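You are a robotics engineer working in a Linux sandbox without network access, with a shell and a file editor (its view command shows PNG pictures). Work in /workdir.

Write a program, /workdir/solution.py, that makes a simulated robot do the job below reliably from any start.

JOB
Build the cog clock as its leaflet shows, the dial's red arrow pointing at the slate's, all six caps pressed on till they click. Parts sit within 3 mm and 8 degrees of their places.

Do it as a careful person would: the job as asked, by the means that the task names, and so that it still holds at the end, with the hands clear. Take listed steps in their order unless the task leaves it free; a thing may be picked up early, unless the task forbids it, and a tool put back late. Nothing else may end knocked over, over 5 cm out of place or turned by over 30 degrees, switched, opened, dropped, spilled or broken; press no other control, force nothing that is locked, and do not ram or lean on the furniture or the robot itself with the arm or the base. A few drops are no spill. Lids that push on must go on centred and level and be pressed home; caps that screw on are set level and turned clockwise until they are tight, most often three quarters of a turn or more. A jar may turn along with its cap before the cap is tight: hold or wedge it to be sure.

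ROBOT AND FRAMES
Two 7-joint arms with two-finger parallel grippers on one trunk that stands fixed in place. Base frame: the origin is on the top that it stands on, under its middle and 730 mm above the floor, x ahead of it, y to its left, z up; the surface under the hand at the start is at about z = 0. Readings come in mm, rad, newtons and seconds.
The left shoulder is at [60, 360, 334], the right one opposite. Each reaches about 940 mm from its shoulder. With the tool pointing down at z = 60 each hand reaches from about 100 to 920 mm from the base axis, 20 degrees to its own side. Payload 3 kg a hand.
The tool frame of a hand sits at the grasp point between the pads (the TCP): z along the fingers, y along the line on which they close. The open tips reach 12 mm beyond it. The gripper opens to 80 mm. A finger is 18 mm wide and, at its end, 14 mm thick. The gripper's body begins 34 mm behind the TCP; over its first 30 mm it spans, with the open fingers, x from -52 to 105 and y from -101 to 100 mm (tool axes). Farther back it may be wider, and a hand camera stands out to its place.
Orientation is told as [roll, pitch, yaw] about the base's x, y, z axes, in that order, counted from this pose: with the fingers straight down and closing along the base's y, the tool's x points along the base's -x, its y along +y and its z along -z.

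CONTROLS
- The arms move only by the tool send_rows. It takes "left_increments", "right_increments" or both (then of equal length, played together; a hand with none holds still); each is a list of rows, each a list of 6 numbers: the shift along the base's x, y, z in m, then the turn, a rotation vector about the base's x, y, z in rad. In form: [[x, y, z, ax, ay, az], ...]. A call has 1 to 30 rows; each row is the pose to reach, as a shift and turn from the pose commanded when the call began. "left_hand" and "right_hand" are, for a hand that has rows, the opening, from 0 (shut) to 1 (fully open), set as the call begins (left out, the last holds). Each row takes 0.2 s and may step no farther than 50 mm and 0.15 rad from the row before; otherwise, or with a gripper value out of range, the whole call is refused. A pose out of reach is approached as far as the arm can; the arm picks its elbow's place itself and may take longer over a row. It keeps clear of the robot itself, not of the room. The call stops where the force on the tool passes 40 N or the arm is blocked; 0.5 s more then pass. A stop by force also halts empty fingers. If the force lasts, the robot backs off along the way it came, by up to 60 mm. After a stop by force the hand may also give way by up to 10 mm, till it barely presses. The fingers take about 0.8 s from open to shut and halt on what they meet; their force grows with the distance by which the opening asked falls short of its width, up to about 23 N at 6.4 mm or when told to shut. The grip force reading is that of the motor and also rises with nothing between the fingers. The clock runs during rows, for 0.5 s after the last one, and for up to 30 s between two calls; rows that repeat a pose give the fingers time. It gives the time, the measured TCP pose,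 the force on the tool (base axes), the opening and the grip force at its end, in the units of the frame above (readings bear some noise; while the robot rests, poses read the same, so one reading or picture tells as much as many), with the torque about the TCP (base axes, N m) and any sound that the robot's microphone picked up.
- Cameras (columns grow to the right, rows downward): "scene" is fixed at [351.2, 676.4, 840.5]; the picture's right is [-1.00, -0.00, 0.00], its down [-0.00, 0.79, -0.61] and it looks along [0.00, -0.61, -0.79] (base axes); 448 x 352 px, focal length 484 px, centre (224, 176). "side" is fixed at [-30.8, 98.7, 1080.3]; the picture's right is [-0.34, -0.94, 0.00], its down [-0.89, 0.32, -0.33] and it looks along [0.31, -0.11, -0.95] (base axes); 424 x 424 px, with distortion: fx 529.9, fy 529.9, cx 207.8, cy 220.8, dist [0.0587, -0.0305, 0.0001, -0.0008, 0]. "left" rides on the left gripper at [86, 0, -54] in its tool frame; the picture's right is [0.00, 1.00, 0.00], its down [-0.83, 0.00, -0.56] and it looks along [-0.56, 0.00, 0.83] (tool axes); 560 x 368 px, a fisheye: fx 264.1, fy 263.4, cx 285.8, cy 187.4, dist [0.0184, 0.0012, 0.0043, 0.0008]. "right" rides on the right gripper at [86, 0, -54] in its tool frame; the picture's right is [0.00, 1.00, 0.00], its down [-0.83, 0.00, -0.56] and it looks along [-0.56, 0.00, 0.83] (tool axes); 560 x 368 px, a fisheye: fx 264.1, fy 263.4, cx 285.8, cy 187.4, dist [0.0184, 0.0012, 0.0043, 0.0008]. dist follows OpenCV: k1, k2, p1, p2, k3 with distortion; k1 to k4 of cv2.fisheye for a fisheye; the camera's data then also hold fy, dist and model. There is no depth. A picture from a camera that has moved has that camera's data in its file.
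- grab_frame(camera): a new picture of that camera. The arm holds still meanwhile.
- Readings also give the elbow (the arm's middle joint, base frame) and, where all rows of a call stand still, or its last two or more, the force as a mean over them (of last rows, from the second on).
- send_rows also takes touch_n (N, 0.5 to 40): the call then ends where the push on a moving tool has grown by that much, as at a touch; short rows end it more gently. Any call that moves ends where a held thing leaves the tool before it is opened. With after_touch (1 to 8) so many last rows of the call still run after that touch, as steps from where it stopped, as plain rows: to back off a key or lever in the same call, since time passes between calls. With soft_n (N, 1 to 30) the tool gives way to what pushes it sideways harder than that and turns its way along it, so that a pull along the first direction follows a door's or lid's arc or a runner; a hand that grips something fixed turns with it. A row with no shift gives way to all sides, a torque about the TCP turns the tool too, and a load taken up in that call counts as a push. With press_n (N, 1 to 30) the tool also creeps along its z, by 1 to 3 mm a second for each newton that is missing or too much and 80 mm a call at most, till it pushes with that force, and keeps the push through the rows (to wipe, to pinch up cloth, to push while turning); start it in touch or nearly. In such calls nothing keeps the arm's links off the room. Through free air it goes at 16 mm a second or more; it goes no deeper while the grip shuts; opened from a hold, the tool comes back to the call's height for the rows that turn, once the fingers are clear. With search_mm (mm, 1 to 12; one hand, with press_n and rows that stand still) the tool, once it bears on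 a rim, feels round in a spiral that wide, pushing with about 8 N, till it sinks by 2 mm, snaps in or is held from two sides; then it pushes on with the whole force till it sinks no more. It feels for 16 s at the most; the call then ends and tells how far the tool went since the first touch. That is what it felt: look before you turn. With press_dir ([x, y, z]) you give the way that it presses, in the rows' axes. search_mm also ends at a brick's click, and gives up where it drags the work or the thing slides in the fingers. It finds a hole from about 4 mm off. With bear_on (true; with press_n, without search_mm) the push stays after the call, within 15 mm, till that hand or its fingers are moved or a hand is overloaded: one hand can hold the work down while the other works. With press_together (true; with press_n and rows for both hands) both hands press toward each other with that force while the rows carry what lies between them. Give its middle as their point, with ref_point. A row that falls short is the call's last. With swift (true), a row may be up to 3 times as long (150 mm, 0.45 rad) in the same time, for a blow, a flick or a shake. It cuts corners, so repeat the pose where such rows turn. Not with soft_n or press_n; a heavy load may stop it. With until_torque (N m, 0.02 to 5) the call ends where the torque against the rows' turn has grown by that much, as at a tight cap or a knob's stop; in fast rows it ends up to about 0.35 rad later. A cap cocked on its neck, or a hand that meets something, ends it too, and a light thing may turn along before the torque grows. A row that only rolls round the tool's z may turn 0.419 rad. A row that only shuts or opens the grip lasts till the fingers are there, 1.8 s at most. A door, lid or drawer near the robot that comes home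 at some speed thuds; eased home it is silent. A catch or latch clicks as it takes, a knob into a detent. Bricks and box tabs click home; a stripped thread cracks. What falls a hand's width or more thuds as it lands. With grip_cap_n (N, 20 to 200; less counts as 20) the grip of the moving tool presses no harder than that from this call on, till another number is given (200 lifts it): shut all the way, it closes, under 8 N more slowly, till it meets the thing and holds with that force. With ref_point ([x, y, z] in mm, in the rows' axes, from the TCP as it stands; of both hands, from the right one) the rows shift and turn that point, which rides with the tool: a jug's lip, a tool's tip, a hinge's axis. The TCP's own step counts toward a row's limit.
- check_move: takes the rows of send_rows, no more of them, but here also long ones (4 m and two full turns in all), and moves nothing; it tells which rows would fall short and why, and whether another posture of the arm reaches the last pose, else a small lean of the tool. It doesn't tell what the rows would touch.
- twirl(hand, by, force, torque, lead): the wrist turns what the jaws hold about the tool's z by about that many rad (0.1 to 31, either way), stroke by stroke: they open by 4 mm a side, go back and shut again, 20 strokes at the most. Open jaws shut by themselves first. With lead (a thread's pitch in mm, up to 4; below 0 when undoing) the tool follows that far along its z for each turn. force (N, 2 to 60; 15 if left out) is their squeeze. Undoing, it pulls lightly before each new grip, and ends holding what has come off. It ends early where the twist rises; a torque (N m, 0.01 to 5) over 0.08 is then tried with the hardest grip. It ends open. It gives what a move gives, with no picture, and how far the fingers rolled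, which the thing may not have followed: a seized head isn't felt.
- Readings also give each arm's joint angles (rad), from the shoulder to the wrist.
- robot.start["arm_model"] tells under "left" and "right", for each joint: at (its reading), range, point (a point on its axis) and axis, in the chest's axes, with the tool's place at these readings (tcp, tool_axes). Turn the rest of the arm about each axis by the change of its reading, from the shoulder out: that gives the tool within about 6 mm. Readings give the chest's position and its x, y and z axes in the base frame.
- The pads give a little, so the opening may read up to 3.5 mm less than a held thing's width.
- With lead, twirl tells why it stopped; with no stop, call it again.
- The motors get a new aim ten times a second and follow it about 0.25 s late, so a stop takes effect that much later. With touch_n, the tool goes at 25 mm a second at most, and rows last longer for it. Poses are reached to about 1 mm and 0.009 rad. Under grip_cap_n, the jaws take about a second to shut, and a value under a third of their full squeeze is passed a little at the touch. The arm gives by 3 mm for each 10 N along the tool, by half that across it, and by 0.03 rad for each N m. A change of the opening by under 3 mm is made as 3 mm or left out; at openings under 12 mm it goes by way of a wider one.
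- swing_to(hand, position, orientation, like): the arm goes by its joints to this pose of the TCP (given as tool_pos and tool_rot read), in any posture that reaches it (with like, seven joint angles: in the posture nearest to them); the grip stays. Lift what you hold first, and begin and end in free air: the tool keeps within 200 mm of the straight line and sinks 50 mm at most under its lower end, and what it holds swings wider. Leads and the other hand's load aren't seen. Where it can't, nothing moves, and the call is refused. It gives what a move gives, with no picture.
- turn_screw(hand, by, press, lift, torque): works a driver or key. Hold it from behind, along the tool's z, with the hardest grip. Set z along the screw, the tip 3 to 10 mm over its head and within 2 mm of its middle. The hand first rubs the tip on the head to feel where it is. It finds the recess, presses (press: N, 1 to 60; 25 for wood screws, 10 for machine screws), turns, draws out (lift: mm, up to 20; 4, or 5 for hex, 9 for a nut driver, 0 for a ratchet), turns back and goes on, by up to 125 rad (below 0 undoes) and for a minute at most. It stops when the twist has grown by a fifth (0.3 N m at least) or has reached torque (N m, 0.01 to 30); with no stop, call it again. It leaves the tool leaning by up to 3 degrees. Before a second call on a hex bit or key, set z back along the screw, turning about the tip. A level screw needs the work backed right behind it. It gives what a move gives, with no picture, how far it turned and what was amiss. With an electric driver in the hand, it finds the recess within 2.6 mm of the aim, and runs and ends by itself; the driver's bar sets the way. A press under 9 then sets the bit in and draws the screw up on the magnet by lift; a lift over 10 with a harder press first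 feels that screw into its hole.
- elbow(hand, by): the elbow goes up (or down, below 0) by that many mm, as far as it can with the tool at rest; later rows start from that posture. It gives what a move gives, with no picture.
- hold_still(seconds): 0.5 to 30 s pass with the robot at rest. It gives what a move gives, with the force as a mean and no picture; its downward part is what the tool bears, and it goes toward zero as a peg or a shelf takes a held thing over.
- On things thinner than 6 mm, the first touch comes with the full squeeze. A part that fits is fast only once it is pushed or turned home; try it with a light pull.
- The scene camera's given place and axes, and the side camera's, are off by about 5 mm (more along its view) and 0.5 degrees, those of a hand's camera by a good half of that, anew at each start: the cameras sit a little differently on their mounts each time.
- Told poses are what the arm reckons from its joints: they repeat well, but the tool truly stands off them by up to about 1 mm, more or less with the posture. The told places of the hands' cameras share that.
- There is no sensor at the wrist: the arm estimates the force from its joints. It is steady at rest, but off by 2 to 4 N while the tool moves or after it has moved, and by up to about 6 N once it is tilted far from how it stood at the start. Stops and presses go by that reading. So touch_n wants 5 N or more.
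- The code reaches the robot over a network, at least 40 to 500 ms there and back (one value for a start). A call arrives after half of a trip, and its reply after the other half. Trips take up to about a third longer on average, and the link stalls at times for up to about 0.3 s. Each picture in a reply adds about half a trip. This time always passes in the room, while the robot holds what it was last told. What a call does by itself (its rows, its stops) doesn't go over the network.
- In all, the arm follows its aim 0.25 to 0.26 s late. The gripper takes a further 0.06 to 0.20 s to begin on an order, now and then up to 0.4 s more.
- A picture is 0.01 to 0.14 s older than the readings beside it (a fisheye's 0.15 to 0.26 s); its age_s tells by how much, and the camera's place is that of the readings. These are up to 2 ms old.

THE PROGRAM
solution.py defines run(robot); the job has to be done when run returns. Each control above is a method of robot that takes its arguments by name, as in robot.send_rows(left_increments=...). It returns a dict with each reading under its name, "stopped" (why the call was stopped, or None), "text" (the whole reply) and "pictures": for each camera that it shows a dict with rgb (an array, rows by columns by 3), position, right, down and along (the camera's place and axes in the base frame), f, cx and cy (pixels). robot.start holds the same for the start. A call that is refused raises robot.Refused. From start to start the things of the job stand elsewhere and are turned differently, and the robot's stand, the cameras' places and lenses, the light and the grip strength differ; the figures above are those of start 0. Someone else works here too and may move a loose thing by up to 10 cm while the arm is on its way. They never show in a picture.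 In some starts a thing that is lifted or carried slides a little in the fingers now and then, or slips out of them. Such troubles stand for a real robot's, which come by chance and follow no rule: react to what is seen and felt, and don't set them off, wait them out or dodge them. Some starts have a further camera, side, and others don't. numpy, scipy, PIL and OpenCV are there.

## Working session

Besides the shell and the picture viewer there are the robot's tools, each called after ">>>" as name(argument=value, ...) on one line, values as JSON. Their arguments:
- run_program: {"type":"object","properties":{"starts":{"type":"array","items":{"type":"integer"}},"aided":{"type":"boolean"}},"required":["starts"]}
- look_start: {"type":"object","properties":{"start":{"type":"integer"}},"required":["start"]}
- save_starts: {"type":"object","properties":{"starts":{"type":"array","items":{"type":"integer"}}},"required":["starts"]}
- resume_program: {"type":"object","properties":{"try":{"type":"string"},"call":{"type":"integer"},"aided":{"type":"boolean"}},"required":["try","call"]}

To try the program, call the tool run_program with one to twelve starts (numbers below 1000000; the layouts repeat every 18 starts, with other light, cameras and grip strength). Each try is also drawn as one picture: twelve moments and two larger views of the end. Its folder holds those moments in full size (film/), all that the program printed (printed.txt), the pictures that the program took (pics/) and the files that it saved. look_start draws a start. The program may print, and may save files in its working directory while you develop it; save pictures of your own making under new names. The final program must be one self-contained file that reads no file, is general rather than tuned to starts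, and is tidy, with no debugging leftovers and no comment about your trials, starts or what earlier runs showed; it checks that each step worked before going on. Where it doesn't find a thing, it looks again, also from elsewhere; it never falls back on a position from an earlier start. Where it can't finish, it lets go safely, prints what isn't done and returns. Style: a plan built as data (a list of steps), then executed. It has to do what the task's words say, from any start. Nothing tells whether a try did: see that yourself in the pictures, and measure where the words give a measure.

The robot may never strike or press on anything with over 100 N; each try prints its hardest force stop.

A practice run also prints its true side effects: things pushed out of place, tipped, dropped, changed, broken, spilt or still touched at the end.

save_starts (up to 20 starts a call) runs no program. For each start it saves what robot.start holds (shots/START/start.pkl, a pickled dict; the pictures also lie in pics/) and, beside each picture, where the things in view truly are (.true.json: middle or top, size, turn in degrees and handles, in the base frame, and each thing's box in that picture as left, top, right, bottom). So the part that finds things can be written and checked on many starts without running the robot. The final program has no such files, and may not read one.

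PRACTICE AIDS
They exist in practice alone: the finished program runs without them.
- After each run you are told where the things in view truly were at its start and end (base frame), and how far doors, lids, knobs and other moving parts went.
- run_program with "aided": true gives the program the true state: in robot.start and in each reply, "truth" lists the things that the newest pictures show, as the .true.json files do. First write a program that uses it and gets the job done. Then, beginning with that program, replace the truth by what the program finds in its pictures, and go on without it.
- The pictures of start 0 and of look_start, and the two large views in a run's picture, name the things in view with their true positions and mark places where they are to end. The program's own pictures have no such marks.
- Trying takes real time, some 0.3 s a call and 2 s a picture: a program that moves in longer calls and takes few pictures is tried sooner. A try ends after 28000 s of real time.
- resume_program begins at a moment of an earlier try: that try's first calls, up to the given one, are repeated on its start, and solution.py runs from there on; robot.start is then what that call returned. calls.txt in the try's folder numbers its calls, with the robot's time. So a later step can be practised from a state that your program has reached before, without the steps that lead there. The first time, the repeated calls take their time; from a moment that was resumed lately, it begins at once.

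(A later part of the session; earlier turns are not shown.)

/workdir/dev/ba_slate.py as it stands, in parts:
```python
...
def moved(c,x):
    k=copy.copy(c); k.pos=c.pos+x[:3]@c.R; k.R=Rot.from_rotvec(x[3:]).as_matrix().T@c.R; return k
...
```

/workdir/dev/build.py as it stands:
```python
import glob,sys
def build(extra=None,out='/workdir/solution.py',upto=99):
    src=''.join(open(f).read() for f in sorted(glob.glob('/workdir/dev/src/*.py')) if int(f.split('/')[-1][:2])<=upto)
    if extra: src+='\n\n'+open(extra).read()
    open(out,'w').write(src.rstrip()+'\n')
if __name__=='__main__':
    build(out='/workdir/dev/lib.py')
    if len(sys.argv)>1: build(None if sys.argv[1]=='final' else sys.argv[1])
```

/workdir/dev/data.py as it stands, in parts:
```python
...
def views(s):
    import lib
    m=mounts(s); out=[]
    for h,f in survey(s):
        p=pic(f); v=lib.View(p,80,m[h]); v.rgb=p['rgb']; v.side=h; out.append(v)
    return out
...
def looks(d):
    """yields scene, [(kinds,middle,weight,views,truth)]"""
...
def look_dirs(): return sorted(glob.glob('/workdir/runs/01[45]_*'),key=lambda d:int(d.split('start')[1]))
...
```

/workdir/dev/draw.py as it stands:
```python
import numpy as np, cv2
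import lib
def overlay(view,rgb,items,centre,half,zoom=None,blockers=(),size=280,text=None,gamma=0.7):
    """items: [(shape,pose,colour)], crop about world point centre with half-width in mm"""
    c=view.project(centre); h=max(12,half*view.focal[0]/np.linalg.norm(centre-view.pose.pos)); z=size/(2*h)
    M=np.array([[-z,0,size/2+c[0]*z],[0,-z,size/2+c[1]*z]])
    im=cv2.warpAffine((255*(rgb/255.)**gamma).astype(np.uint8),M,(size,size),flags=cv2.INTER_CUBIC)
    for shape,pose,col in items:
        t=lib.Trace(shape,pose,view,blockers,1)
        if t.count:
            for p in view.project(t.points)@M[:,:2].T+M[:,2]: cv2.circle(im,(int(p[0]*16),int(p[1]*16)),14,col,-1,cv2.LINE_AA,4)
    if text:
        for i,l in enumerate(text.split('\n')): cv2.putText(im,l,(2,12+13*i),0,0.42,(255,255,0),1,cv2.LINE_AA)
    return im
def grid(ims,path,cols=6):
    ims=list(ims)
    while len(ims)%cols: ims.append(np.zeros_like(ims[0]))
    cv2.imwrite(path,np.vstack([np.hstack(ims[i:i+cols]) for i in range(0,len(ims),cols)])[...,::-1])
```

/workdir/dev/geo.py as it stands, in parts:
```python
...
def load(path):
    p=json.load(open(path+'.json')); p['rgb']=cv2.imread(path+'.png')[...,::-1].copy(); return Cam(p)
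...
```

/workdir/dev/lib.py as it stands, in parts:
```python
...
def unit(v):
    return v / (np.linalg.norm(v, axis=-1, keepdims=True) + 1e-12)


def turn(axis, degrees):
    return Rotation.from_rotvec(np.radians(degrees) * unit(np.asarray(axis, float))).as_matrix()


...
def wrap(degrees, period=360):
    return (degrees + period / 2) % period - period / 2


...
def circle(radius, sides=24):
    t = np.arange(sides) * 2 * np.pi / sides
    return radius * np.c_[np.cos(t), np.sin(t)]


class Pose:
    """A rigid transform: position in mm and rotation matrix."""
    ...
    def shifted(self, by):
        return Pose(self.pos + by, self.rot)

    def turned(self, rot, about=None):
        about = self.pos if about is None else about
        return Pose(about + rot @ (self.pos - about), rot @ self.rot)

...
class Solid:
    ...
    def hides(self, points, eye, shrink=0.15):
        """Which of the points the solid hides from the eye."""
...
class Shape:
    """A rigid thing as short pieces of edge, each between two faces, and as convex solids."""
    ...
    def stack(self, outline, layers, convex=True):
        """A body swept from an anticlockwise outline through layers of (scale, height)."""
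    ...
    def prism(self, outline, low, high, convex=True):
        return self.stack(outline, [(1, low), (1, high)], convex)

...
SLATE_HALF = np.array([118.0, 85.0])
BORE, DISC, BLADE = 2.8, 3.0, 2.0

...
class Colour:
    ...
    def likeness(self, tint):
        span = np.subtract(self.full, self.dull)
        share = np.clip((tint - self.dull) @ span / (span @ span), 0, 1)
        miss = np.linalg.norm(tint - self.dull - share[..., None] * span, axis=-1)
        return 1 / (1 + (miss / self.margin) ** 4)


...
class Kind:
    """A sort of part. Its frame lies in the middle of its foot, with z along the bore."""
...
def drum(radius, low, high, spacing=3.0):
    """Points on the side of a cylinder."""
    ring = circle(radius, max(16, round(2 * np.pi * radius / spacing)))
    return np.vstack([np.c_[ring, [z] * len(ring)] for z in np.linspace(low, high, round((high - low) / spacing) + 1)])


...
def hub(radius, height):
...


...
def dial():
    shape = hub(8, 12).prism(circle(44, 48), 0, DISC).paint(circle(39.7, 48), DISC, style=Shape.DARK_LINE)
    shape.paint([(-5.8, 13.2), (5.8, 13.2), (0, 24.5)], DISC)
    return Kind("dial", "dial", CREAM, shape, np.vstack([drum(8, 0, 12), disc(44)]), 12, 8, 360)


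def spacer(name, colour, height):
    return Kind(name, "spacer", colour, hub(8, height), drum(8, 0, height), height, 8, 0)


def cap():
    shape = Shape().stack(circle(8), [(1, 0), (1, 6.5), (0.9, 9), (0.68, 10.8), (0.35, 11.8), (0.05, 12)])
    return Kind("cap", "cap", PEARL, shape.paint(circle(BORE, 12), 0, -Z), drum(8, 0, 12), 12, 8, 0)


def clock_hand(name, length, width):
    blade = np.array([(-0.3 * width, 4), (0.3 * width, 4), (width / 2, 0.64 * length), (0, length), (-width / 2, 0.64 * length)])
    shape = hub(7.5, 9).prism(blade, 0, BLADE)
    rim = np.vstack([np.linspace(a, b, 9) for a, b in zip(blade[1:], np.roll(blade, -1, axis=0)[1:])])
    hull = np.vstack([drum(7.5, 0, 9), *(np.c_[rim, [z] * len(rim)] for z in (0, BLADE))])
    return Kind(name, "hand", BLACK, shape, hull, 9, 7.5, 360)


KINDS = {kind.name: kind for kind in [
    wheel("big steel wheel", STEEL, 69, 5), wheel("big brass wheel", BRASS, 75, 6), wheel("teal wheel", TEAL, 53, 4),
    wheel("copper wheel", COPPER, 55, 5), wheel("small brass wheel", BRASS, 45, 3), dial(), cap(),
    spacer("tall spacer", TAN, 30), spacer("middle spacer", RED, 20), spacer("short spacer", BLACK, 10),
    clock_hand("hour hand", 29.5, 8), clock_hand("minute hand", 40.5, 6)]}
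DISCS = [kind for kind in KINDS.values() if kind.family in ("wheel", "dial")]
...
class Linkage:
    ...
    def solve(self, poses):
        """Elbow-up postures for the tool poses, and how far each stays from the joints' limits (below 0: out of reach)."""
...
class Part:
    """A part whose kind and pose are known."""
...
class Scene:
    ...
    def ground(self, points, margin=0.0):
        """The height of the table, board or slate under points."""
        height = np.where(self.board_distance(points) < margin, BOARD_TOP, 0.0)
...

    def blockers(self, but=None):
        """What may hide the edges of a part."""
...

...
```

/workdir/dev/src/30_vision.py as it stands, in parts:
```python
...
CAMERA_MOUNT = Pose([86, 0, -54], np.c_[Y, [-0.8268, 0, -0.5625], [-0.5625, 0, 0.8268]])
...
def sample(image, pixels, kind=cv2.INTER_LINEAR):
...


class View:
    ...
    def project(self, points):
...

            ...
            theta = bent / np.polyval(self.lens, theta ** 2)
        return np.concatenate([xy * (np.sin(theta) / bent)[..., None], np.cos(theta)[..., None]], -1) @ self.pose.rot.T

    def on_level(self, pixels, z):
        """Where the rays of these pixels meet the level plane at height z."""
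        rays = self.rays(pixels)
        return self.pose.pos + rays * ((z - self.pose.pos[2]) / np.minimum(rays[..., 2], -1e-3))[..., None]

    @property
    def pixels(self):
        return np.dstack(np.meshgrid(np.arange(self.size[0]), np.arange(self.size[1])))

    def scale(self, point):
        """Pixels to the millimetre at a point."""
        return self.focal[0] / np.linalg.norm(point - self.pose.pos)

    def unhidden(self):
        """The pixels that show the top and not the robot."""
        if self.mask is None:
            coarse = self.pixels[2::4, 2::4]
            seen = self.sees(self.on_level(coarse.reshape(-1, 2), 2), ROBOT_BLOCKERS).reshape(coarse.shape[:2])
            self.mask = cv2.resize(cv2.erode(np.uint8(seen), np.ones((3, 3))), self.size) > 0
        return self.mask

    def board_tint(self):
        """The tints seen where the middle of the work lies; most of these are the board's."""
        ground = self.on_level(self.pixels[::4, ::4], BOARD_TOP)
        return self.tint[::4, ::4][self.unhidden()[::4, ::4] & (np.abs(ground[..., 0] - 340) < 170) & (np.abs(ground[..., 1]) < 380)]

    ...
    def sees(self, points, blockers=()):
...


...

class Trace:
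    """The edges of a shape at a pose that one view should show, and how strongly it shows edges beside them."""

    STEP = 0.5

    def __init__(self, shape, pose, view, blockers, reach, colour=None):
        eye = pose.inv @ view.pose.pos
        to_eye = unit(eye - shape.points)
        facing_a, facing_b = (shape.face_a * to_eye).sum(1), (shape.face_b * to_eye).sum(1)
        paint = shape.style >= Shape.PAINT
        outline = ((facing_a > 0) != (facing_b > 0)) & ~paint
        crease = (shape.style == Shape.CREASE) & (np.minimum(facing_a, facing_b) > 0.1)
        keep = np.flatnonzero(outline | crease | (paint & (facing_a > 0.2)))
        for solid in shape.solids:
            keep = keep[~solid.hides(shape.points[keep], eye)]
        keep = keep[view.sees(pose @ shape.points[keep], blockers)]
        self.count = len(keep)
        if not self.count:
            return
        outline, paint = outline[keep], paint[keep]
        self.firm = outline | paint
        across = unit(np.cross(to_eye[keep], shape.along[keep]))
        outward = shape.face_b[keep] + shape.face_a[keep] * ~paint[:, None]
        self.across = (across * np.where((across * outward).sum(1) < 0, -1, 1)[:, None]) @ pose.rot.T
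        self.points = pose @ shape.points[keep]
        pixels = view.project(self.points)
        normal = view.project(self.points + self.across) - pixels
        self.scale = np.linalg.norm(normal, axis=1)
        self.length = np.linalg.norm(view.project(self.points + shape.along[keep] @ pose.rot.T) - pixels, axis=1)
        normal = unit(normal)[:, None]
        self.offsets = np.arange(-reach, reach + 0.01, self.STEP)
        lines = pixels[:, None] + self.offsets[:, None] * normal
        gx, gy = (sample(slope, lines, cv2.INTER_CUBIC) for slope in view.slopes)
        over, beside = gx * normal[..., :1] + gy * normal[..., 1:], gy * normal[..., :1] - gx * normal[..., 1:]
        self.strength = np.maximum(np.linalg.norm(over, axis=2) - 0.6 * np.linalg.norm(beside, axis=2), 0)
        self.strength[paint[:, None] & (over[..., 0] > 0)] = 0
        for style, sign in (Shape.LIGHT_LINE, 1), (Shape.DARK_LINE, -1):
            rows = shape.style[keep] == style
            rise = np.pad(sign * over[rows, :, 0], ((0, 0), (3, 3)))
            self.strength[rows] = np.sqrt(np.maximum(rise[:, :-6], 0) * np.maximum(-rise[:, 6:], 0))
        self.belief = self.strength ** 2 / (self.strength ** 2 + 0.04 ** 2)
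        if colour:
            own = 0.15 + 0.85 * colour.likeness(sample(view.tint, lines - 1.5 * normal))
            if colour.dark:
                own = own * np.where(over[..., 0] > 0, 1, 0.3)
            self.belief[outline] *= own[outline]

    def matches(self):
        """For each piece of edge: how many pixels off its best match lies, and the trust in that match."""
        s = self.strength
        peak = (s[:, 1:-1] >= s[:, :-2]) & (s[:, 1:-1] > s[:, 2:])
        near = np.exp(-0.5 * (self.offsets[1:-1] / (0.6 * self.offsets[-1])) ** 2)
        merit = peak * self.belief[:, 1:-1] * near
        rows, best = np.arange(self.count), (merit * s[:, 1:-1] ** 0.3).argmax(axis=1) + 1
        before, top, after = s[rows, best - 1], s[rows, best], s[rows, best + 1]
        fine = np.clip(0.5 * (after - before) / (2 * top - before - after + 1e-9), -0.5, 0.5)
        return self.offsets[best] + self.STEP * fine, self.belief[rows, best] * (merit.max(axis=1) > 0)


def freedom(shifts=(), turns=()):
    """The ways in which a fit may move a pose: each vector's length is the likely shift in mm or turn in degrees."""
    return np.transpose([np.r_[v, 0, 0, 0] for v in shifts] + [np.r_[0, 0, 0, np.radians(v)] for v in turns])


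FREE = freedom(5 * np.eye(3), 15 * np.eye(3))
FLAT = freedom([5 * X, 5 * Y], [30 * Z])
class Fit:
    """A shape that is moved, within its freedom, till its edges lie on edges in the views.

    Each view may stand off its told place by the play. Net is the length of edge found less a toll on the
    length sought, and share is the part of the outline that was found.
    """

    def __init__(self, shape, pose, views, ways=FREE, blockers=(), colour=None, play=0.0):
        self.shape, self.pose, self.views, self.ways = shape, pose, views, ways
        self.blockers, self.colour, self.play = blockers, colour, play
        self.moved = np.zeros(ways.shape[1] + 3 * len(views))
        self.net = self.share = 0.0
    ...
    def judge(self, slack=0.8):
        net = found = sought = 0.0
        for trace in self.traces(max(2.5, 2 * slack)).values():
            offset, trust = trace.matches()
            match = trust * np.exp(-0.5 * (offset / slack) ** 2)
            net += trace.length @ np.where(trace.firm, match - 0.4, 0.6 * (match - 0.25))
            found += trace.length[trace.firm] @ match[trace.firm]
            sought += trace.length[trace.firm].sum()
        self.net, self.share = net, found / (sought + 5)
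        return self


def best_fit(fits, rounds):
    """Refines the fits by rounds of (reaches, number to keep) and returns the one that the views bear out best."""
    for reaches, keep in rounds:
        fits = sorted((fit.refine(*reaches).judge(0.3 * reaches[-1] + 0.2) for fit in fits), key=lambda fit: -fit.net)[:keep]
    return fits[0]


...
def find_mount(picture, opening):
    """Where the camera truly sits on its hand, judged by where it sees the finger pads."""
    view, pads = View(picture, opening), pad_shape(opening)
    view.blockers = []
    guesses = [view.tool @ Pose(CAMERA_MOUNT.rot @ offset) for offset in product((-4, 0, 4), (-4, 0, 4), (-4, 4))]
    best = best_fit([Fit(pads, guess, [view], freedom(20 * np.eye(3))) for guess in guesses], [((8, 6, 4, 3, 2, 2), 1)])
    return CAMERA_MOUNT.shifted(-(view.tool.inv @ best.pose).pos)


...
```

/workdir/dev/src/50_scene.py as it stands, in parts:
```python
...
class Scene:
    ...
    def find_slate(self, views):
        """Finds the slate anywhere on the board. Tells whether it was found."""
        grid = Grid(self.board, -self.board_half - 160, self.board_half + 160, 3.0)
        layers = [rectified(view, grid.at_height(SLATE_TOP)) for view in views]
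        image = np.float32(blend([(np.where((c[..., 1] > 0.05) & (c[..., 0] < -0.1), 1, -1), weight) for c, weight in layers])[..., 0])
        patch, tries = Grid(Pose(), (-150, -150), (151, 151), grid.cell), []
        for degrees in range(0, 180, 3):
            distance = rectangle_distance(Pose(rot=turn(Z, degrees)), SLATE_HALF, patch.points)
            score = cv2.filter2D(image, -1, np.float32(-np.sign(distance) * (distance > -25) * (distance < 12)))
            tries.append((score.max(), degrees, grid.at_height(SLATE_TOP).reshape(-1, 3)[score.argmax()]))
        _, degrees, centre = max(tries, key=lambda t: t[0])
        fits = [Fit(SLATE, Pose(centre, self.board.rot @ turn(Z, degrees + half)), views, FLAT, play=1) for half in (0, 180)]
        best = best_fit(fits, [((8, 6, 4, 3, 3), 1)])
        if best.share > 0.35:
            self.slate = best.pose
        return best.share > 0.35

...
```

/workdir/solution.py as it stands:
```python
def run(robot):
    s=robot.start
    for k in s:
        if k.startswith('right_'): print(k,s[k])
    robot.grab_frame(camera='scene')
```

```bash
cd /workdir && python - <<'E'
import re
p='dev/src/25_catalogue.py'; s=open(p).read()
s=s.replace("BORE, DISC, BLADE = 2.8, 3.0, 2.0","BORE, DISC, BLADE = 2.8, 3.0, 1.5")
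s=s.replace('''    @property
    def reach(self):
        return np.linalg.norm(self.hull - self.middle, axis=1).max()
''','''    @property
    def core(self):
        return Z * self.height / 2

    @property
    def reach(self):
        return np.linalg.norm(self.hull[:, :2], axis=1).max()

    @property
    def brim(self):
        """The points of the hull that stand out from the hub."""
        return self.hull[np.linalg.norm(self.hull[:, :2], axis=1) > self.hub + 0.5]
''')
s=s.replace('''    shape = hub(8, 12).prism(circle(44, 48), 0, DISC).paint(circle(39.7, 48), DISC, style=Shape.DARK_LINE)
''','''    shape = hub(8, 12).prism(circle(44, 48), 0, DISC).paint(circle(40, 48), DISC, style=Shape.DARK_LINE)
''')
s=s.replace('return Kind(name, "spacer", colour, hub(8, height)','return Kind(name, "spacer", colour, hub(7.9, height)')
s=s.replace('''    shape = Shape().stack(circle(8), [(1, 0), (1, 6.5), (0.9, 9), (0.68, 10.8), (0.35, 11.8), (0.05, 12)])
''','''    shape = Shape().stack(circle(8.05), [(1, 0), (1, 7.5), (0.93, 9.2), (0.72, 10.7), (0.41, 11.6), (0.05, 12)])
''')
s=s.replace('''    blade = np.array([(-0.3 * width, 4), (0.3 * width, 4), (width / 2, 0.64 * length), (0, length), (-width / 2, 0.64 * length)])
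''','''    blade = np.array([(-1.6, 5), (1.6, 5), (width / 2, 0.67 * length), (0, length), (-width / 2, 0.67 * length)])
''')
s=s.replace('clock_hand("hour hand", 29.5, 8), clock_hand("minute hand", 40.5, 6)','clock_hand("hour hand", 29.3, 9.3), clock_hand("minute hand", 41, 6.9)')
open(p,'w').write(s)

p='dev/src/30_vision.py'; s=open(p).read()
a=s.index('class Trace:'); b=s.index('    def matches(self):')
s=s[:a]+'''class Trace:
    """The edges of a shape at a pose that one view should show."""

    STEP = 0.5

    def __init__(self, shape, pose, view, blockers, colour=None):
        eye = pose.inv @ view.pose.pos
        to_eye = unit(eye - shape.points)
        facing_a, facing_b = (shape.face_a * to_eye).sum(1), (shape.face_b * to_eye).sum(1)
        paint = shape.style >= Shape.PAINT
        outline = ((facing_a > 0) != (facing_b > 0)) & ~paint
        crease = (shape.style == Shape.CREASE) & (np.minimum(facing_a, facing_b) > 0.1)
        keep = np.flatnonzero(outline | crease | (paint & (facing_a > 0.2)))
        for solid in shape.solids:
            keep = keep[~solid.hides(shape.points[keep], eye)]
        keep = keep[view.sees(pose @ shape.points[keep], blockers)]
        self.view, self.colour, self.count = view, colour, len(keep)
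        self.style, self.outline, self.paint = shape.style[keep], outline[keep], paint[keep]
        self.firm = self.outline | self.paint
        across = unit(np.cross(to_eye[keep], shape.along[keep]))
        outward = shape.face_b[keep] + shape.face_a[keep] * ~self.paint[:, None]
        self.across = (across * np.where((across * outward).sum(1) < 0, -1, 1)[:, None]) @ pose.rot.T
        self.points = pose @ shape.points[keep]
        self.pixels = view.project(self.points)
        normal = view.project(self.points + self.across) - self.pixels
        self.scale, self.normal = np.linalg.norm(normal, axis=1), unit(normal)[:, None]
        self.length = np.linalg.norm(view.project(self.points + shape.along[keep] @ pose.rot.T) - self.pixels, axis=1)

    def evidence(self, shifts, kind=cv2.INTER_CUBIC):
        """For each piece of edge and each shift in pixels: the strength of a like edge there, and the belief in it."""
        places, normal = self.pixels[:, None] + shifts, self.normal
        gx, gy = (sample(slope, places, kind) for slope in self.view.slopes)
        over, beside = gx * normal[..., :1] + gy * normal[..., 1:], gy * normal[..., :1] - gx * normal[..., 1:]
        strength = np.maximum(np.linalg.norm(over, axis=2) - 0.6 * np.linalg.norm(beside, axis=2), 0)
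        strength[self.paint[:, None] & (over[..., 0] > 0)] = 0
        for style, sign in (Shape.LIGHT_LINE, 1), (Shape.DARK_LINE, -1):
            rows = self.style == style
            if rows.any():
                flanks = [sum(sample(slope, (places + 1.5 * side * normal)[rows], kind)[..., 0] * normal[rows, :, i]
                              for i, slope in enumerate(self.view.slopes)) * -side * sign for side in (-1, 1)]
                strength[rows] = np.sqrt(np.maximum(flanks, 0).prod(axis=0))
        belief = strength ** 2 / (strength ** 2 + 0.04 ** 2)
        if self.colour:
            own = 0.15 + 0.85 * self.colour.likeness(sample(self.view.tint, places - 1.5 * normal))
            if self.colour.dark:
                own = own * np.where(over[..., 0] > 0, 1, 0.3)
            belief[self.outline] *= own[self.outline]
        return strength, belief

'''+s[b:]
a=s.index('    def matches(self):'); b=s.index('def freedom(')
s=s[:a]+'''    def matches(self, reach):
        """For each piece of edge: how many pixels off its best match within the reach lies, and the trust in that match."""
        offsets = np.arange(-reach, reach + 0.01, self.STEP)
        s, belief = self.evidence(offsets[:, None] * self.normal)
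        peak = (s[:, 1:-1] >= s[:, :-2]) & (s[:, 1:-1] > s[:, 2:])
        merit = peak * belief[:, 1:-1] * np.exp(-0.5 * (offsets[1:-1] / (0.6 * reach)) ** 2)
        rows, best = np.arange(self.count), (merit * s[:, 1:-1] ** 0.3).argmax(axis=1) + 1
        before, top, after = s[rows, best - 1], s[rows, best], s[rows, best + 1]
        fine = np.clip(0.5 * (after - before) / (2 * top - before - after + 1e-9), -0.5, 0.5)
        return offsets[best] + self.STEP * fine, belief[rows, best] * (merit.max(axis=1) > 0)

    def net(self, match):
        """The length of edge found, less a toll on the length sought."""
        weight, toll = self.length * np.where(self.firm, 1, 0.6), np.where(self.firm, 0.4, 0.25)
        return weight @ match - weight @ toll


'''+s[b:]
a=s.index('    Each view may stand off'); b=s.index('def best_fit')
s=s[:a]+'''    Each view may stand off its told place by the play. Net tells how well the views bear the pose out, less
    the doubt that is held against it, and share is the part of the outline that was found.
    """

    def __init__(self, shape, pose, views, ways=FREE, blockers=(), colour=None, play=0.0, doubt=0.0):
        self.shape, self.pose, self.views, self.ways = shape, pose, views, ways
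        self.blockers, self.colour, self.play, self.doubt = blockers, colour, play, doubt
        self.moved = np.zeros(ways.shape[1] + 3 * len(views))
        self.net = self.share = 0.0

    def traces(self):
        nudges = self.play * self.moved[self.ways.shape[1]:].reshape(-1, 3)
        traces = [Trace(self.shape, self.pose.shifted(nudge), view, self.blockers, self.colour) for view, nudge in zip(self.views, nudges)]
        return {i: trace for i, trace in enumerate(traces) if trace.count}

    def seek(self, radius):
        """Slides the shape level, by up to the radius in mm, to where the views show most of its edges."""
        steps = np.arange(-radius, radius + 1.0)
        shifts = np.array([(x, y, 0) for x, y in product(steps, steps)])
        score = np.zeros((len(steps), len(steps)), np.float32)
        for trace in self.traces().values():
            middle = trace.points.mean(axis=0)
            _, belief = trace.evidence(trace.view.project(middle + shifts) - trace.view.project(middle), cv2.INTER_LINEAR)
            own = np.float32(trace.net(belief)).reshape(score.shape)
            score += 0.3 * own + 0.7 * cv2.dilate(own, None)
        self.pose, self.net = self.pose.shifted(shifts[score.argmax()]), score.max() - self.doubt
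        return self

    def refine(self, *reaches):
        """One round for each reach, the distance in pixels within which edges are sought."""
        for reach in reaches:
            traces, pivot = self.traces(), self.pose @ self.shape.points.mean(axis=0)
            if not traces:
                break
            slope = np.vstack([t.scale[:, None] * np.c_[np.c_[t.across, np.cross(t.points - pivot, t.across)] @ self.ways,
                               np.kron(np.eye(len(self.views))[i], self.play * t.across)] for i, t in traces.items()])
            offset, trust = np.hstack([trace.matches(reach) for trace in traces.values()])
            trust = trust * np.hstack([t.length * np.where(t.firm, 1, 0.4) for t in traces.values()]) / 8
            step = np.zeros_like(self.moved)
            for width in (reach, reach / 2, reach / 4):
                weight = trust / (1 + ((offset - slope @ step) / width) ** 2)
                step = np.linalg.solve(np.eye(len(step)) + slope.T @ (slope * weight[:, None]), slope.T @ (weight * offset) - self.moved)
            self.moved = self.moved + step
            change = self.ways @ step[:self.ways.shape[1]]
            self.pose = self.pose.turned(Rotation.from_rotvec(change[3:]).as_matrix(), pivot).shifted(change[:3])
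        return self

    def judge(self, slack=0.8):
        net = found = sought = 0.0
        for trace in self.traces().values():
            offset, trust = trace.matches(max(2.5, 2 * slack))
            match = trust * np.exp(-0.5 * (offset / slack) ** 2)
            net += trace.net(match)
            found += trace.length[trace.firm] @ match[trace.firm]
            sought += trace.length[trace.firm].sum()
        self.net, self.share = net - self.doubt, found / (sought + 5)
        return self


'''+s[b:]
open(p,'w').write(s)
p='dev/draw.py'; s=open(p).read(); s=s.replace('lib.Trace(shape,pose,view,blockers,1)','lib.Trace(shape,pose,view,blockers)'); open(p,'w').write(s)
E
cat > dev/src/55_recognition.py <<'E'


# ---------------------------------------------------------------- telling parts and their poses


def resting_turns(kind):
    """The rotations at which a part may rest on level ground."""
    def spun(rot, span=360, step=20):
        return [turn(Z, yaw) @ rot for yaw in np.arange(0, span, step)]

    if kind.family == "wheel":
        return spun(np.eye(3), kind.period, 12)
    if kind.family == "dial":
        return spun(np.eye(3), step=12)
    if kind.family == "spacer":
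        return [np.eye(3), *spun(turn(X, 90), 180)]
    if kind.family == "cap":
        return [np.eye(3), turn(X, 180), *spun(turn(X, 90))]
    droop = turn(X, -np.degrees(np.arcsin(kind.hub / kind.reach)))
    return [rot for rest in (np.eye(3), turn(X, 180), droop @ turn(Y, 90), droop @ turn(Y, -90)) for rot in spun(rest)]


def part_fit(scene, kind, pose, views, ways, doubt=0.0):
    return Fit(kind.shape, pose, views, ways, scene.blockers(), None if kind.family == "dial" else kind.colour, 0.8, doubt)


def settled(kind, rot, middle, ground):
    """The pose at which a part, turned so and with its hub over the middle, touches the ground."""
    pose = Pose(middle - rot @ kind.core, rot)
    hull = pose @ kind.hull
    return pose.shifted(Z * np.max(ground(hull) - hull[:, 2]))


def guesses(scene, kind, middle, views):
    """Fits for every way in which the part may lie there: flat on each level nearby, or leaning on a step between two."""
    around = middle + np.c_[circle(kind.reach + 6), np.zeros(24)]
    levels = np.unique(scene.ground(around))
    fits = [part_fit(scene, kind, settled(kind, rot, middle, lambda _: level), views, FLAT, 0 if rot[2, 2] > 0.99 else 8)
            for level in levels for rot in resting_turns(kind)]
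    if len(levels) > 1:
        uphill = (around - middle).T @ scene.ground(around)
        leans = [turn(np.cross(uphill, Z), degrees) for degrees in ((10, 20) if kind in DISCS else (20, 40))]
        fits += [part_fit(scene, kind, settled(kind, lean @ rot, middle, scene.ground), views, FREE, 25)
                 for lean in leans for rot in resting_turns(kind)]
    return fits


def recognise(scene, kinds, middle, views):
    """The part that the views show near the middle, or None."""
    fits = [fit.seek(10) for kind in kinds for fit in guesses(scene, kind, middle, views)]
    best = best_fit(sorted(fits, key=lambda fit: -fit.net)[:30], [((4, 3, 3), 8), ((3, 2, 2), 1)])
    kind = next(kind for kind in kinds if kind.shape is best.shape)
    return Part(kind, best.pose), best
E
cat > dev/t_rec.py <<'E'
import sys,os,time; os.environ['OMP_NUM_THREADS']=os.environ['OPENBLAS_NUM_THREADS']='1'; sys.path.insert(0,'/workdir/dev')
from lib import *; import lib,data,draw
cv2.setNumThreads(1)
def job(d):
    sc,L=data.looks(d); out=[]
    for kinds,mid,w,vs,t in L:
        t0=time.process_time(); part,f=recognise(sc,kinds,mid,vs); dt=time.process_time()-t0
        k=part.kind; s=d.split('start')[1]
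        if t is None: txt=f"s{s} NONE got {k.name} sh{f.share:.2f} net{f.net:.0f}"; bad=True
        else:
            e=part.middle-t['centre']; tilt=part.pose.tilt
            if k.family=='spacer': tilt=min(tilt,180-tilt); t['tilt']=min(t['tilt'],180-t['tilt'])
            ey=wrap(part.pose.yaw-t['yaw'],k.period) if k.period and t['tilt']<25 else 0
            bad=k.name not in t['name'] or np.abs(e).max()>2.2 or abs(tilt-t['tilt'])>3 or abs(ey)>2.5 or t['tilt']>0 or f.share<0.42
            txt=f"s{s} {t['name']} t{t['tilt']} got {k.name} t{tilt:.0f} e{e.round(1)} ey{ey:.1f} sh{f.share:.2f} net{f.net:.0f} {dt:.0f}s"
        ims=[draw.overlay(v,v.rgb,[(k.shape,f.pose,(255,0,0))],part.middle,k.reach+10,size=200,text=f"s{s} {k.name}") for v in vs] if bad else []
        out.append((bad,txt,ims,k.name,f.share,dt))
    return out
from multiprocessing import Pool
R=[r for o in Pool(2).map(job,data.look_dirs()) for r in o]
for r in R:
    if r[0]: print(r[1])
for n in KINDS: print(n,len([1 for r in R if r[3]==n]),np.round(np.percentile([r[4] for r in R if r[3]==n],[0,50]),2),round(max(r[5] for r in R if r[3]==n),1))
draw.grid([i for r in R for i in r[2]],'/workdir/view/a.png',8)
E
python dev/build.py && time python dev/t_rec.py
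```

```text
s0 NONE got cap sh0.80 net75
s0 NONE got cap sh0.66 net57
s0 NONE got cap sh0.71 net68
s0 big steel wheel t12 got big steel wheel t12 e[-0.8 -0.4  0.6] ey-1.2 sh0.55 net413 2s
s2 middle spacer t27 got middle spacer t39 e[ 3.7 -1.3  2.1] ey0.0 sh0.55 net16 1s
s2 NONE got cap sh0.68 net63
s2 NONE got cap sh0.80 net79
s2 NONE got cap sh0.69 net65
s2 big steel wheel t15 got big steel wheel t15 e[ 1.3  0.1 -0.6] ey-0.3 sh0.51 net354 2s
s4 NONE got cap sh0.72 net69
s4 NONE got cap sh0.70 net107
s4 NONE got cap sh0.61 net45
s4 big steel wheel t0 got big steel wheel t0 e[-0.8  2.4  0. ] ey0.3 sh0.52 net418 2s
s7 tall spacer t90 got tall spacer t90 e[-0.3 -0.8 -0. ] ey0.0 sh0.72 net110 0s
s7 NONE got cap sh0.61 net39
s7 pearl cap t180 got cap t180 e[-1.2 -0.9  0. ] ey0.0 sh0.64 net70 1s
s7 NONE got middle spacer sh0.01 net-116
s7 NONE got cap sh0.63 net50
s7 NONE got cap sh0.63 net45
s7 NONE got cap sh0.12 net-36
s9 NONE got cap sh0.72 net52
s9 NONE got hour hand sh0.00 net0
s9 hour hand t180 got hour hand t180 e[ 0.1  0.8 -0.5] ey0.0 sh0.52 net79 11s
s9 NONE got cap sh0.76 net69
s9 NONE got cap sh0.56 net30
s10 short spacer t90 got short spacer t90 e[ 1.4  0.8 -0. ] ey0.0 sh0.38 net-4 11s
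s10 NONE got cap sh0.14 net-15
s10 NONE got cap sh0.59 net45
s10 NONE got cap sh0.69 net82
s10 big steel wheel t20 got big steel wheel t20 e[0.6 1.1 0.2] ey2.5 sh0.50 net302 2s
s12 big brass wheel t15 got big brass wheel t15 e[-0.2 -0.6 -1. ] ey-0.7 sh0.65 net703 2s
s12 NONE got cap sh0.79 net81
s12 NONE got cap sh0.78 net71
s12 big steel wheel t11 got big steel wheel t12 e[ 0.7 -0.5  1.1] ey0.7 sh0.50 net186 3s
s12 NONE got cap sh0.78 net71
s13 tall spacer t90 got tall spacer t90 e[ 0.1 -1.8 -0. ] ey0.0 sh0.70 net107 0s
s13 NONE got cap sh0.64 net54
s13 NONE got copper wheel sh0.01 net-427
s13 pearl cap t180 got cap t180 e[ 0. -0.  0.] ey0.0 sh0.79 net115 0s
s13 NONE got cap sh0.72 net58
s13 NONE got cap sh0.63 net42
s14 tall spacer t90 got tall spacer t90 e[ 1.   1.2 -0. ] ey0.0 sh0.63 net77 0s
s14 NONE got cap sh0.62 net49
s14 short spacer t90 got short spacer t90 e[ 0.7  0.7 -0. ] ey0.0 sh0.33 net-22 11s
s14 NONE got short spacer sh0.01 net-107
s14 hour hand t43 got hour hand t0 e[  4.    0.9 -11.5] ey0.0 sh0.32 net-21 11s
s14 NONE got cap sh0.78 net83
s14 NONE got cap sh0.65 net54
s14 NONE got cap sh0.28 net-8
s16 big brass wheel t17 got big brass wheel t17 e[ 1.2 -0.7 -0.6] ey0.2 sh0.66 net802 2s
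s16 NONE got cap sh0.71 net67
s16 hour hand t0 got hour hand t0 e[ 0.5 -2.3 -0.5] ey0.0 sh0.68 net140 3s
s16 minute hand t0 got hour hand t0 e[ 3.   3.4 -0.5] ey5.2 sh0.54 net78 3s
s16 minute hand t0 got short spacer t90 e[ -5.4 -16.1   3. ] ey0.0 sh0.20 net-53 3s
s16 pearl cap t180 got cap t180 e[ 1.3 -1.4  0. ] ey0.0 sh0.77 net132 1s
s16 NONE got cap sh0.70 net65
s16 NONE got cap sh0.63 net44
big steel wheel 10 [0.48 0.51] 2.5
big brass wheel 10 [0.56 0.68] 2.4
teal wheel 10 [0.71 0.75] 0.7
copper wheel 9 [0.01 0.51] 1.4
small brass wheel 10 [0.61 0.67] 1.7
dial 10 [0.69 0.76] 8.0
cap 61 [0.12 0.69] 1.4
tall spacer 10 [0.63 0.69] 0.4
middle spacer 10 [0.01 0.74] 1.1
short spacer 19 [0.01 0.6 ] 10.9
hour hand 11 [0.  0.6] 10.9
minute hand 8 [0.68 0.73] 10.5
real	4m19.052s
user	7m21.315s
sys	0m6.798s
```

```bash
cd /workdir && cat > dev/t_rec.py <<'E'
import sys,os,time; os.environ['OMP_NUM_THREADS']=os.environ['OPENBLAS_NUM_THREADS']='1'; sys.path.insert(0,'/workdir/dev')
from lib import *; import lib,data,draw,pickle
cv2.setNumThreads(1)
HARD=None if len(sys.argv)>1 and sys.argv[1]=='all' else pickle.load(open('/workdir/dev/hard.pkl','rb')) if os.path.exists('/workdir/dev/hard.pkl') else None
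def job(d):
    sc,L=data.looks(d); out=[]; s=d.split('start')[1]
    for i,(kinds,mid,w,vs,t) in enumerate(L):
        if HARD and (s,i) not in HARD: continue
        t0=time.process_time(); part,f=recognise(sc,kinds,mid,vs); dt=time.process_time()-t0
        k=part.kind
        if t is None: txt=f"s{s}.{i} NONE w{w:.1f} {mid.round()} got {k.name} t{part.pose.tilt:.0f} sh{f.share:.2f} net{f.net:.0f}"; bad=f.share<0.5 or k.name!='cap' or part.pose.tilt>1
        else:
            e=part.middle-t['centre']; tilt=part.pose.tilt
            if k.family=='spacer': tilt=min(tilt,180-tilt); t['tilt']=min(t['tilt'],180-t['tilt'])
            ey=wrap(part.pose.yaw-t['yaw'],k.period) if k.period and t['tilt']<25 else 0
            bad=k.name not in t['name'] or np.abs(e).max()>2.6 or abs(tilt-t['tilt'])>3 or abs(ey)>3 or f.share<0.45
            txt=f"s{s}.{i} {t['name']} t{t['tilt']} got {k.name} t{tilt:.0f} e{e.round(1)} ey{ey:.1f} sh{f.share:.2f} net{f.net:.0f} {dt:.0f}s"
        ims=[draw.overlay(v,v.rgb,[(k.shape,f.pose,(255,0,0))],mid,min(k.reach,25)+10,size=250,text=f"s{s}.{i} {k.name}") for v in vs] if bad or HARD else []
        out.append((bad or HARD,txt,ims,k.name,f.share,dt,(s,i)))
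    return out
from multiprocessing import Pool
R=[r for o in Pool(2).map(job,data.look_dirs(),1) for r in o]
for r in R:
    if r[0]: print(r[1])
if not HARD:
    for n in KINDS: print(n,len([1 for r in R if r[3]==n]),np.round(np.percentile([r[4] for r in R if r[3]==n],[0,50]),2),round(max(r[5] for r in R if r[3]==n),1))
    if not os.path.exists('/workdir/dev/hard.pkl'): pickle.dump([r[6] for r in R if r[0]],open('/workdir/dev/hard.pkl','wb'))
draw.grid([i for r in R for i in r[2]],'/workdir/view/a.png',6)
E
time python dev/t_rec.py
```

```text
s2.0 middle spacer t27 got middle spacer t39 e[ 3.7 -1.3  2.1] ey0.0 sh0.55 net16 1s
s4.12 NONE w1.0 [ 171. -200.    5.] got cap t180 sh0.70 net107
s7.4 NONE w1.0 [270. 234.  17.] got middle spacer t90 sh0.01 net-116
s7.18 NONE w0.7 [ 508. -385.   12.] got cap t90 sh0.12 net-36
s9.3 NONE w1.0 [158. 201.  17.] got hour hand t0 sh0.00 net0
s10.1 short spacer t90 got short spacer t90 e[ 1.4  0.8 -0. ] ey0.0 sh0.38 net-4 11s
s10.7 hour hand t0 got hour hand t0 e[ 0.5  0.8 -0.5] ey0.8 sh0.43 net36 6s
s10.10 NONE w1.0 [ 530. -126.    5.] got cap t90 sh0.14 net-15
s10.13 NONE w1.0 [ 165. -238.    5.] got cap t180 sh0.69 net82
s12.13 NONE w0.9 [ 177. -262.    5.] got cap t90 sh0.78 net71
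s13.4 NONE w1.0 [362. 194.  17.] got copper wheel t0 sh0.01 net-427
s14.3 short spacer t90 got short spacer t90 e[ 0.7  0.7 -0. ] ey0.0 sh0.33 net-22 10s
s14.4 NONE w0.9 [252. 190.  17.] got short spacer t90 sh0.01 net-107
s14.10 hour hand t43 got hour hand t0 e[  4.    0.9 -11.5] ey0.0 sh0.32 net-21 10s
s14.17 NONE w0.7 [ 521. -417.    6.] got cap t90 sh0.28 net-8
s16.10 minute hand t0 got hour hand t0 e[ 3.   3.4 -0.5] ey5.2 sh0.54 net78 3s
s16.11 minute hand t0 got short spacer t90 e[ -5.4 -16.1   3. ] ey0.0 sh0.20 net-53 3s
big steel wheel 10 [0.48 0.51] 2.5
big brass wheel 10 [0.56 0.68] 2.2
teal wheel 10 [0.71 0.75] 0.7
copper wheel 9 [0.01 0.51] 1.5
small brass wheel 10 [0.61 0.67] 1.7
dial 10 [0.69 0.76] 7.6
cap 61 [0.12 0.69] 1.4
tall spacer 10 [0.63 0.69] 0.5
middle spacer 10 [0.01 0.74] 1.1
short spacer 19 [0.01 0.6 ] 10.6
hour hand 11 [0.  0.6] 10.5
minute hand 8 [0.68 0.73] 10.1
real	3m51.667s
user	7m18.221s
sys	0m6.054s
```

View /workdir/view/a.png

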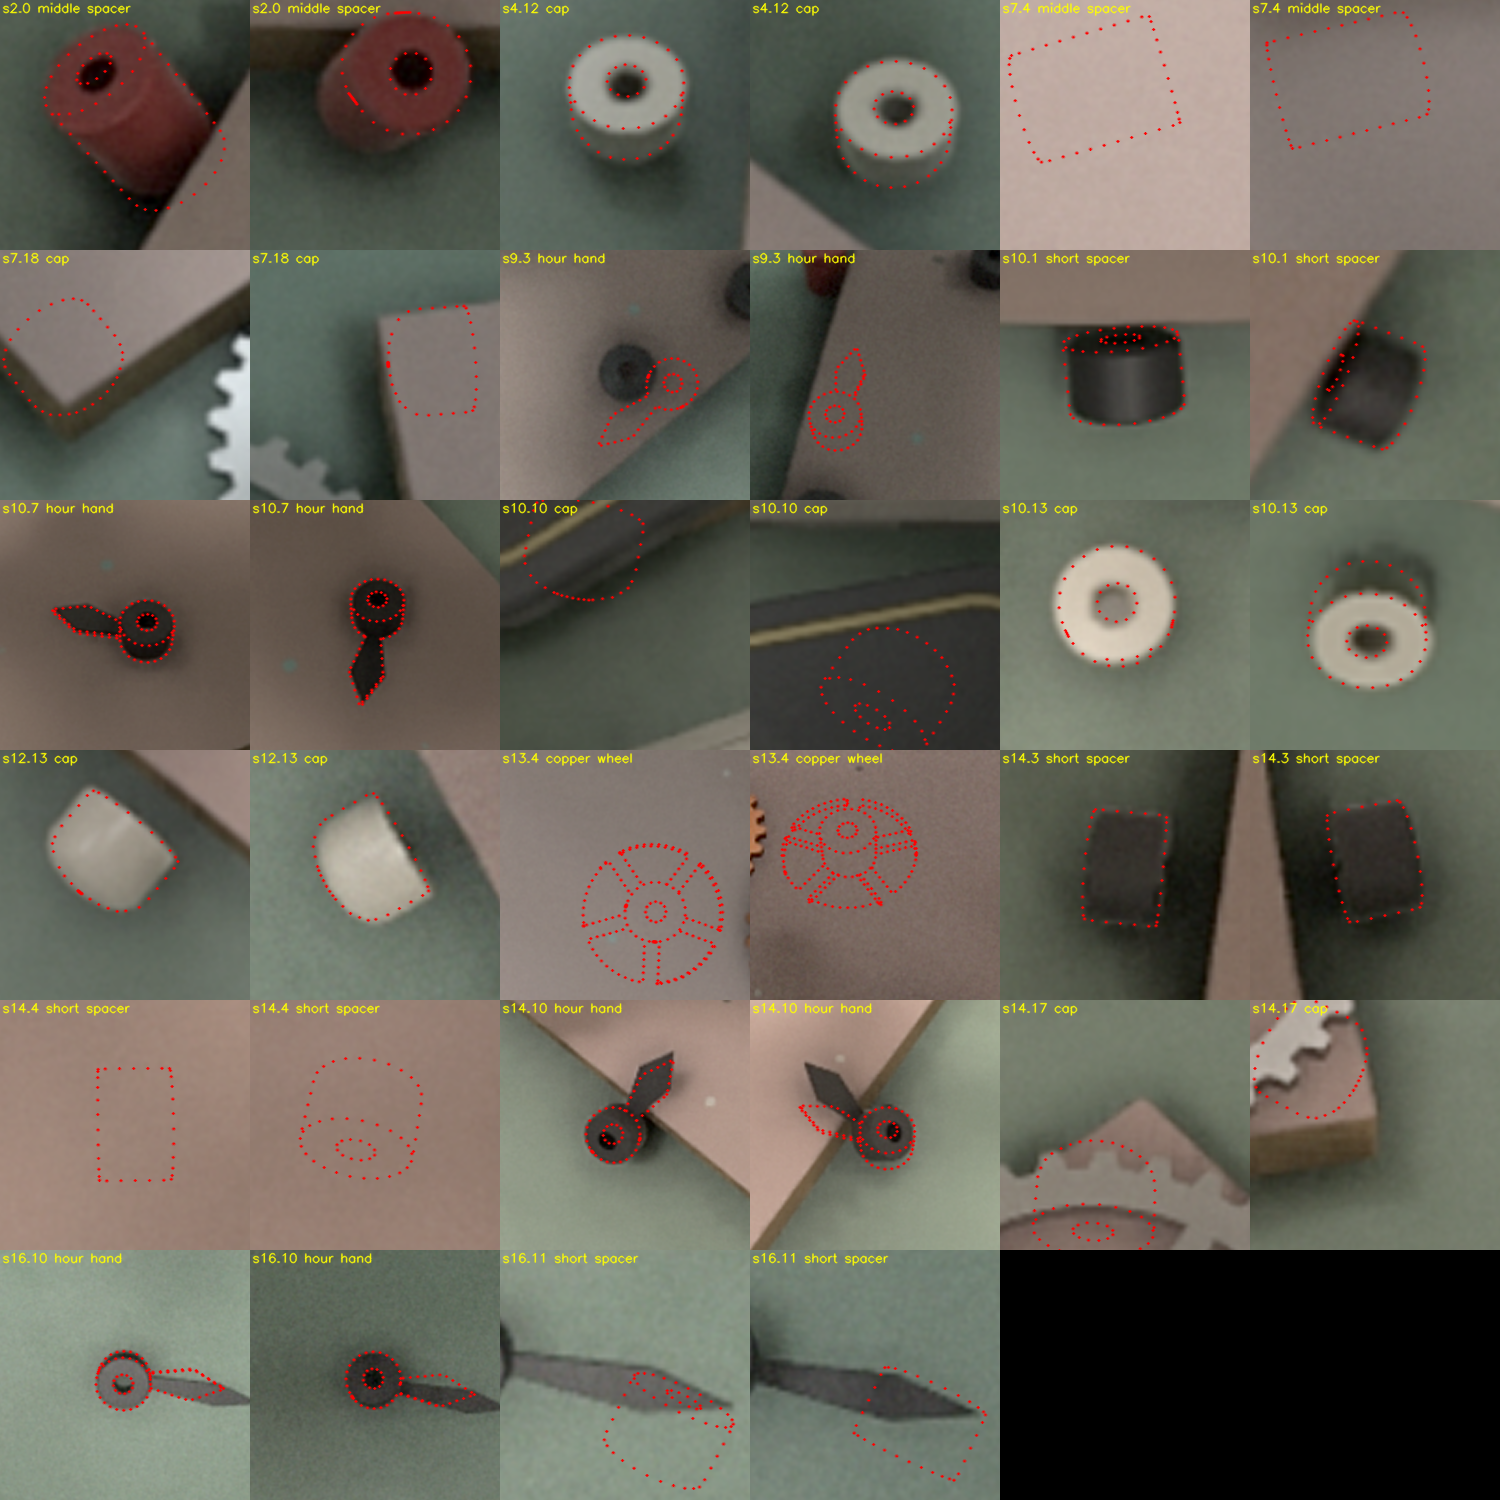

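```bash
cd /workdir && python - <<'E'
p='dev/src/30_vision.py'; s=open(p).read()
s=s.replace('''    def net(self, match):
        """The length of edge found, less a toll on the length sought."""
        weight, toll = self.length * np.where(self.firm, 1, 0.6), np.where(self.firm, 0.4, 0.25)
''','''    def net(self, match, doubt):
        """The length of edge found, less a toll on the length sought that the doubt adds to."""
        weight, toll = self.length * np.where(self.firm, 1, 0.6), np.where(self.firm, 0.4, 0.25) + doubt
''')
s=s.replace("trace.net(belief)","trace.net(belief, self.doubt)").replace("score.max() - self.doubt","score.max()").replace("trace.net(match)","trace.net(match, self.doubt)").replace("net - self.doubt, found","net, found")
s=s.replace('''Net tells how well the views bear the pose out, less
    the doubt that is held against it, and share is the part of the outline that was found.''','''Net tells how well the views bear the pose out,
    and share is the part of the outline that was found.''')
s=s.replace('''def best_fit(fits, rounds):
    """Refines the fits by rounds of (reaches, number to keep) and returns the one that the views bear out best."""
    for reaches, keep in rounds:
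        fits = sorted((fit.refine(*reaches).judge(0.3 * reaches[-1] + 0.2) for fit in fits), key=lambda fit: -fit.net)[:keep]
    return fits[0]
''','''def best(fits, count):
    return sorted(fits, key=lambda fit: -fit.net)[:count]


def best_fit(fits, *reaches):
    return best((fit.refine(*reaches).judge() for fit in fits), 1)[0]
''')
s=s.replace('''    best = best_fit([Fit(pads, guess, [view], freedom(20 * np.eye(3))) for guess in guesses], [((8, 6, 4, 3, 2, 2), 1)])
    return CAMERA_MOUNT.shifted(-(view.tool.inv @ best.pose).pos)''','''    fit = best_fit([Fit(pads, guess, [view], freedom(20 * np.eye(3))) for guess in guesses], 8, 6, 4, 3, 2, 2)
    return CAMERA_MOUNT.shifted(-(view.tool.inv @ fit.pose).pos)''')
open(p,'w').write(s)
p='dev/src/50_scene.py'; s=open(p).read()
s=s.replace('''        best = best_fit(fits, [((8, 6, 4, 3, 3), 1)])
        if best.share > 0.35:
            self.slate = best.pose
        return best.share > 0.35''','''        fit = best_fit(fits, 8, 6, 4, 3, 3)
        if fit.share > 0.28:
            self.slate = fit.pose
        return fit.share > 0.28''')
open(p,'w').write(s)
E
cat > dev/src/55_recognition.py <<'E'


# ---------------------------------------------------------------- telling parts and their poses


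def resting_turns(kind):
    """The rotations at which the round body of a part may rest on level ground."""
    if kind in DISCS:
        return [turn(Z, yaw) for yaw in np.arange(0, kind.period, 12) if yaw == 0 or kind.family == "wheel"]
    lying = [turn(Z, yaw) @ turn(X, 90) for yaw in range(0, 360 if kind.family == "cap" else 180, 20)]
    return [np.eye(3), *lying] + [turn(X, 180)] * (kind.family == "cap")


def settled(kind, rot, middle, ground):
    """The pose at which a part, turned so and with its hub over the middle, touches the ground."""
    pose = Pose(middle - rot @ kind.core, rot)
    hull = pose @ kind.hull
    return pose.shifted(Z * np.max(ground(hull) - hull[:, 2]))


def part_fit(kind, pose, views, ways, blockers=(), play=0.8, doubt=0.0, shape=None):
    return Fit(shape or kind.shape, pose, views, ways, blockers, None if kind.family == "dial" else kind.colour, play, doubt)


def body_fits(scene, kind, middle, views):
    """The best fits of a part without its blade: flat on each level nearby, or leaning on a step between two."""
    around = middle + np.c_[circle(kind.reach + 6), np.zeros(24)]
    levels, uphill = np.unique(scene.ground(around)), (around - middle).T @ scene.ground(around)
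    body = Kind(kind.name, kind.family, kind.colour, hub(kind.hub, kind.height), drum(kind.hub, 0, kind.height), kind.height, kind.hub, 0) if kind.family == "hand" else kind
    flat = [(settled(body, rot, middle, lambda _: level), FLAT, 0.02 * (rot[2, 2] < 0.9)) for level in levels for rot in resting_turns(kind)]
    leans = [turn(np.cross(uphill, Z), degrees) for degrees in ((10, 20) if kind in DISCS else (15, 30, 45)) if len(levels) > 1]
    leaning = [(settled(body, lean @ rot, middle, lambda _: level), FREE, 0.05) for level in levels[:-1] for lean in leans for rot in resting_turns(kind)]
    fits = [part_fit(body, pose, views, ways, scene.blockers(), doubt=doubt).seek(10) for pose, ways, doubt in flat + leaning]
    return best((fit.refine(4, 3, 3, 2).judge() for fit in best(fits, 12)), 4)


def spun_fits(kind, fit):
    """The best fits of a dial or hand among all its turns about the axis that a fit has found."""
    flips = [np.eye(3)] + [turn(X, 180)] * (kind.family == "hand")
    poses = [fit.pose.turned(fit.pose.rot @ turn(Z, yaw) @ flip @ fit.pose.rot.T, fit.pose @ kind.core) for yaw in range(0, 360, 6) for flip in flips]
    fits = best((part_fit(kind, pose, fit.views[-1:], fit.ways, fit.blockers).judge(2.5) for pose in poses), 3)
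    return [part_fit(kind, spun.pose, fit.views, fit.ways, fit.blockers, doubt=fit.doubt).refine(5, 4, 3, 2).judge() for spun in fits]


def recognise(scene, kinds, middle, views):
    """The part that the views show near the middle, or None."""
    found = []
    for kind in kinds:
        fits = body_fits(scene, kind, middle, views)
        if kind.period == 360:
            fits = [spun for fit in fits[:2] for spun in spun_fits(kind, fit)]
        loosened = [part_fit(kind, fit.pose, views, FREE, fit.blockers, doubt=0.05).refine(5, 4, 3, 3, 2, 2).judge() for fit in best(fits, 3)]
        found.append((kind, *best(fits + loosened, 1)))
    kind, fit = max(found, key=lambda entry: entry[1].net)
    return Part(kind, fit.pose), fit
E
python dev/build.py && time python dev/t_rec.py
```

```text
s2.0 middle spacer t27 got middle spacer t28 e[2.3 0.3 0.3] ey0.0 sh0.77 net116 1s
s4.12 NONE w1.0 [ 171. -200.    5.] got cap t180 sh0.70 net109
s7.4 NONE w1.0 [270. 234.  17.] got middle spacer t90 sh0.01 net-113
s7.18 NONE w0.7 [ 508. -385.   12.] got cap t80 sh0.25 net1
s9.3 NONE w1.0 [158. 201.  17.] got hour hand t0 sh0.00 net0
s10.1 short spacer t90 got short spacer t81 e[2.6 0.6 0.9] ey0.0 sh0.47 net14 4s
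s10.7 hour hand t0 got hour hand t0 e[ 0.5  0.8 -0.5] ey0.8 sh0.43 net36 3s
s10.10 NONE w1.0 [ 530. -126.    5.] got cap t120 sh0.63 net7
s10.13 NONE w1.0 [ 165. -238.    5.] got cap t180 sh0.69 net85
s12.13 NONE w0.9 [ 177. -262.    5.] got cap t85 sh0.87 net89
s13.4 NONE w1.0 [362. 194.  17.] got copper wheel t3 sh0.02 net-408
s14.3 short spacer t90 got short spacer t90 e[ 0.8  0.8 -0. ] ey0.0 sh0.32 net-21 4s
s14.4 NONE w0.9 [252. 190.  17.] got minute hand t90 sh0.01 net-97
s14.10 hour hand t43 got hour hand t43 e[ 2.   0.7 -2.3] ey0.0 sh0.64 net91 4s
s14.17 NONE w0.7 [ 521. -417.    6.] got cap t64 sh0.24 net-7
s16.10 minute hand t0 got minute hand t0 e[ 1.  -2.2 -0.5] ey0.7 sh0.74 net214 2s
s16.11 minute hand t0 got short spacer t90 e[ -5.4 -16.1   3. ] ey0.0 sh0.21 net-49 2s
real	0m23.472s
user	0m41.289s
sys	0m1.044s
```

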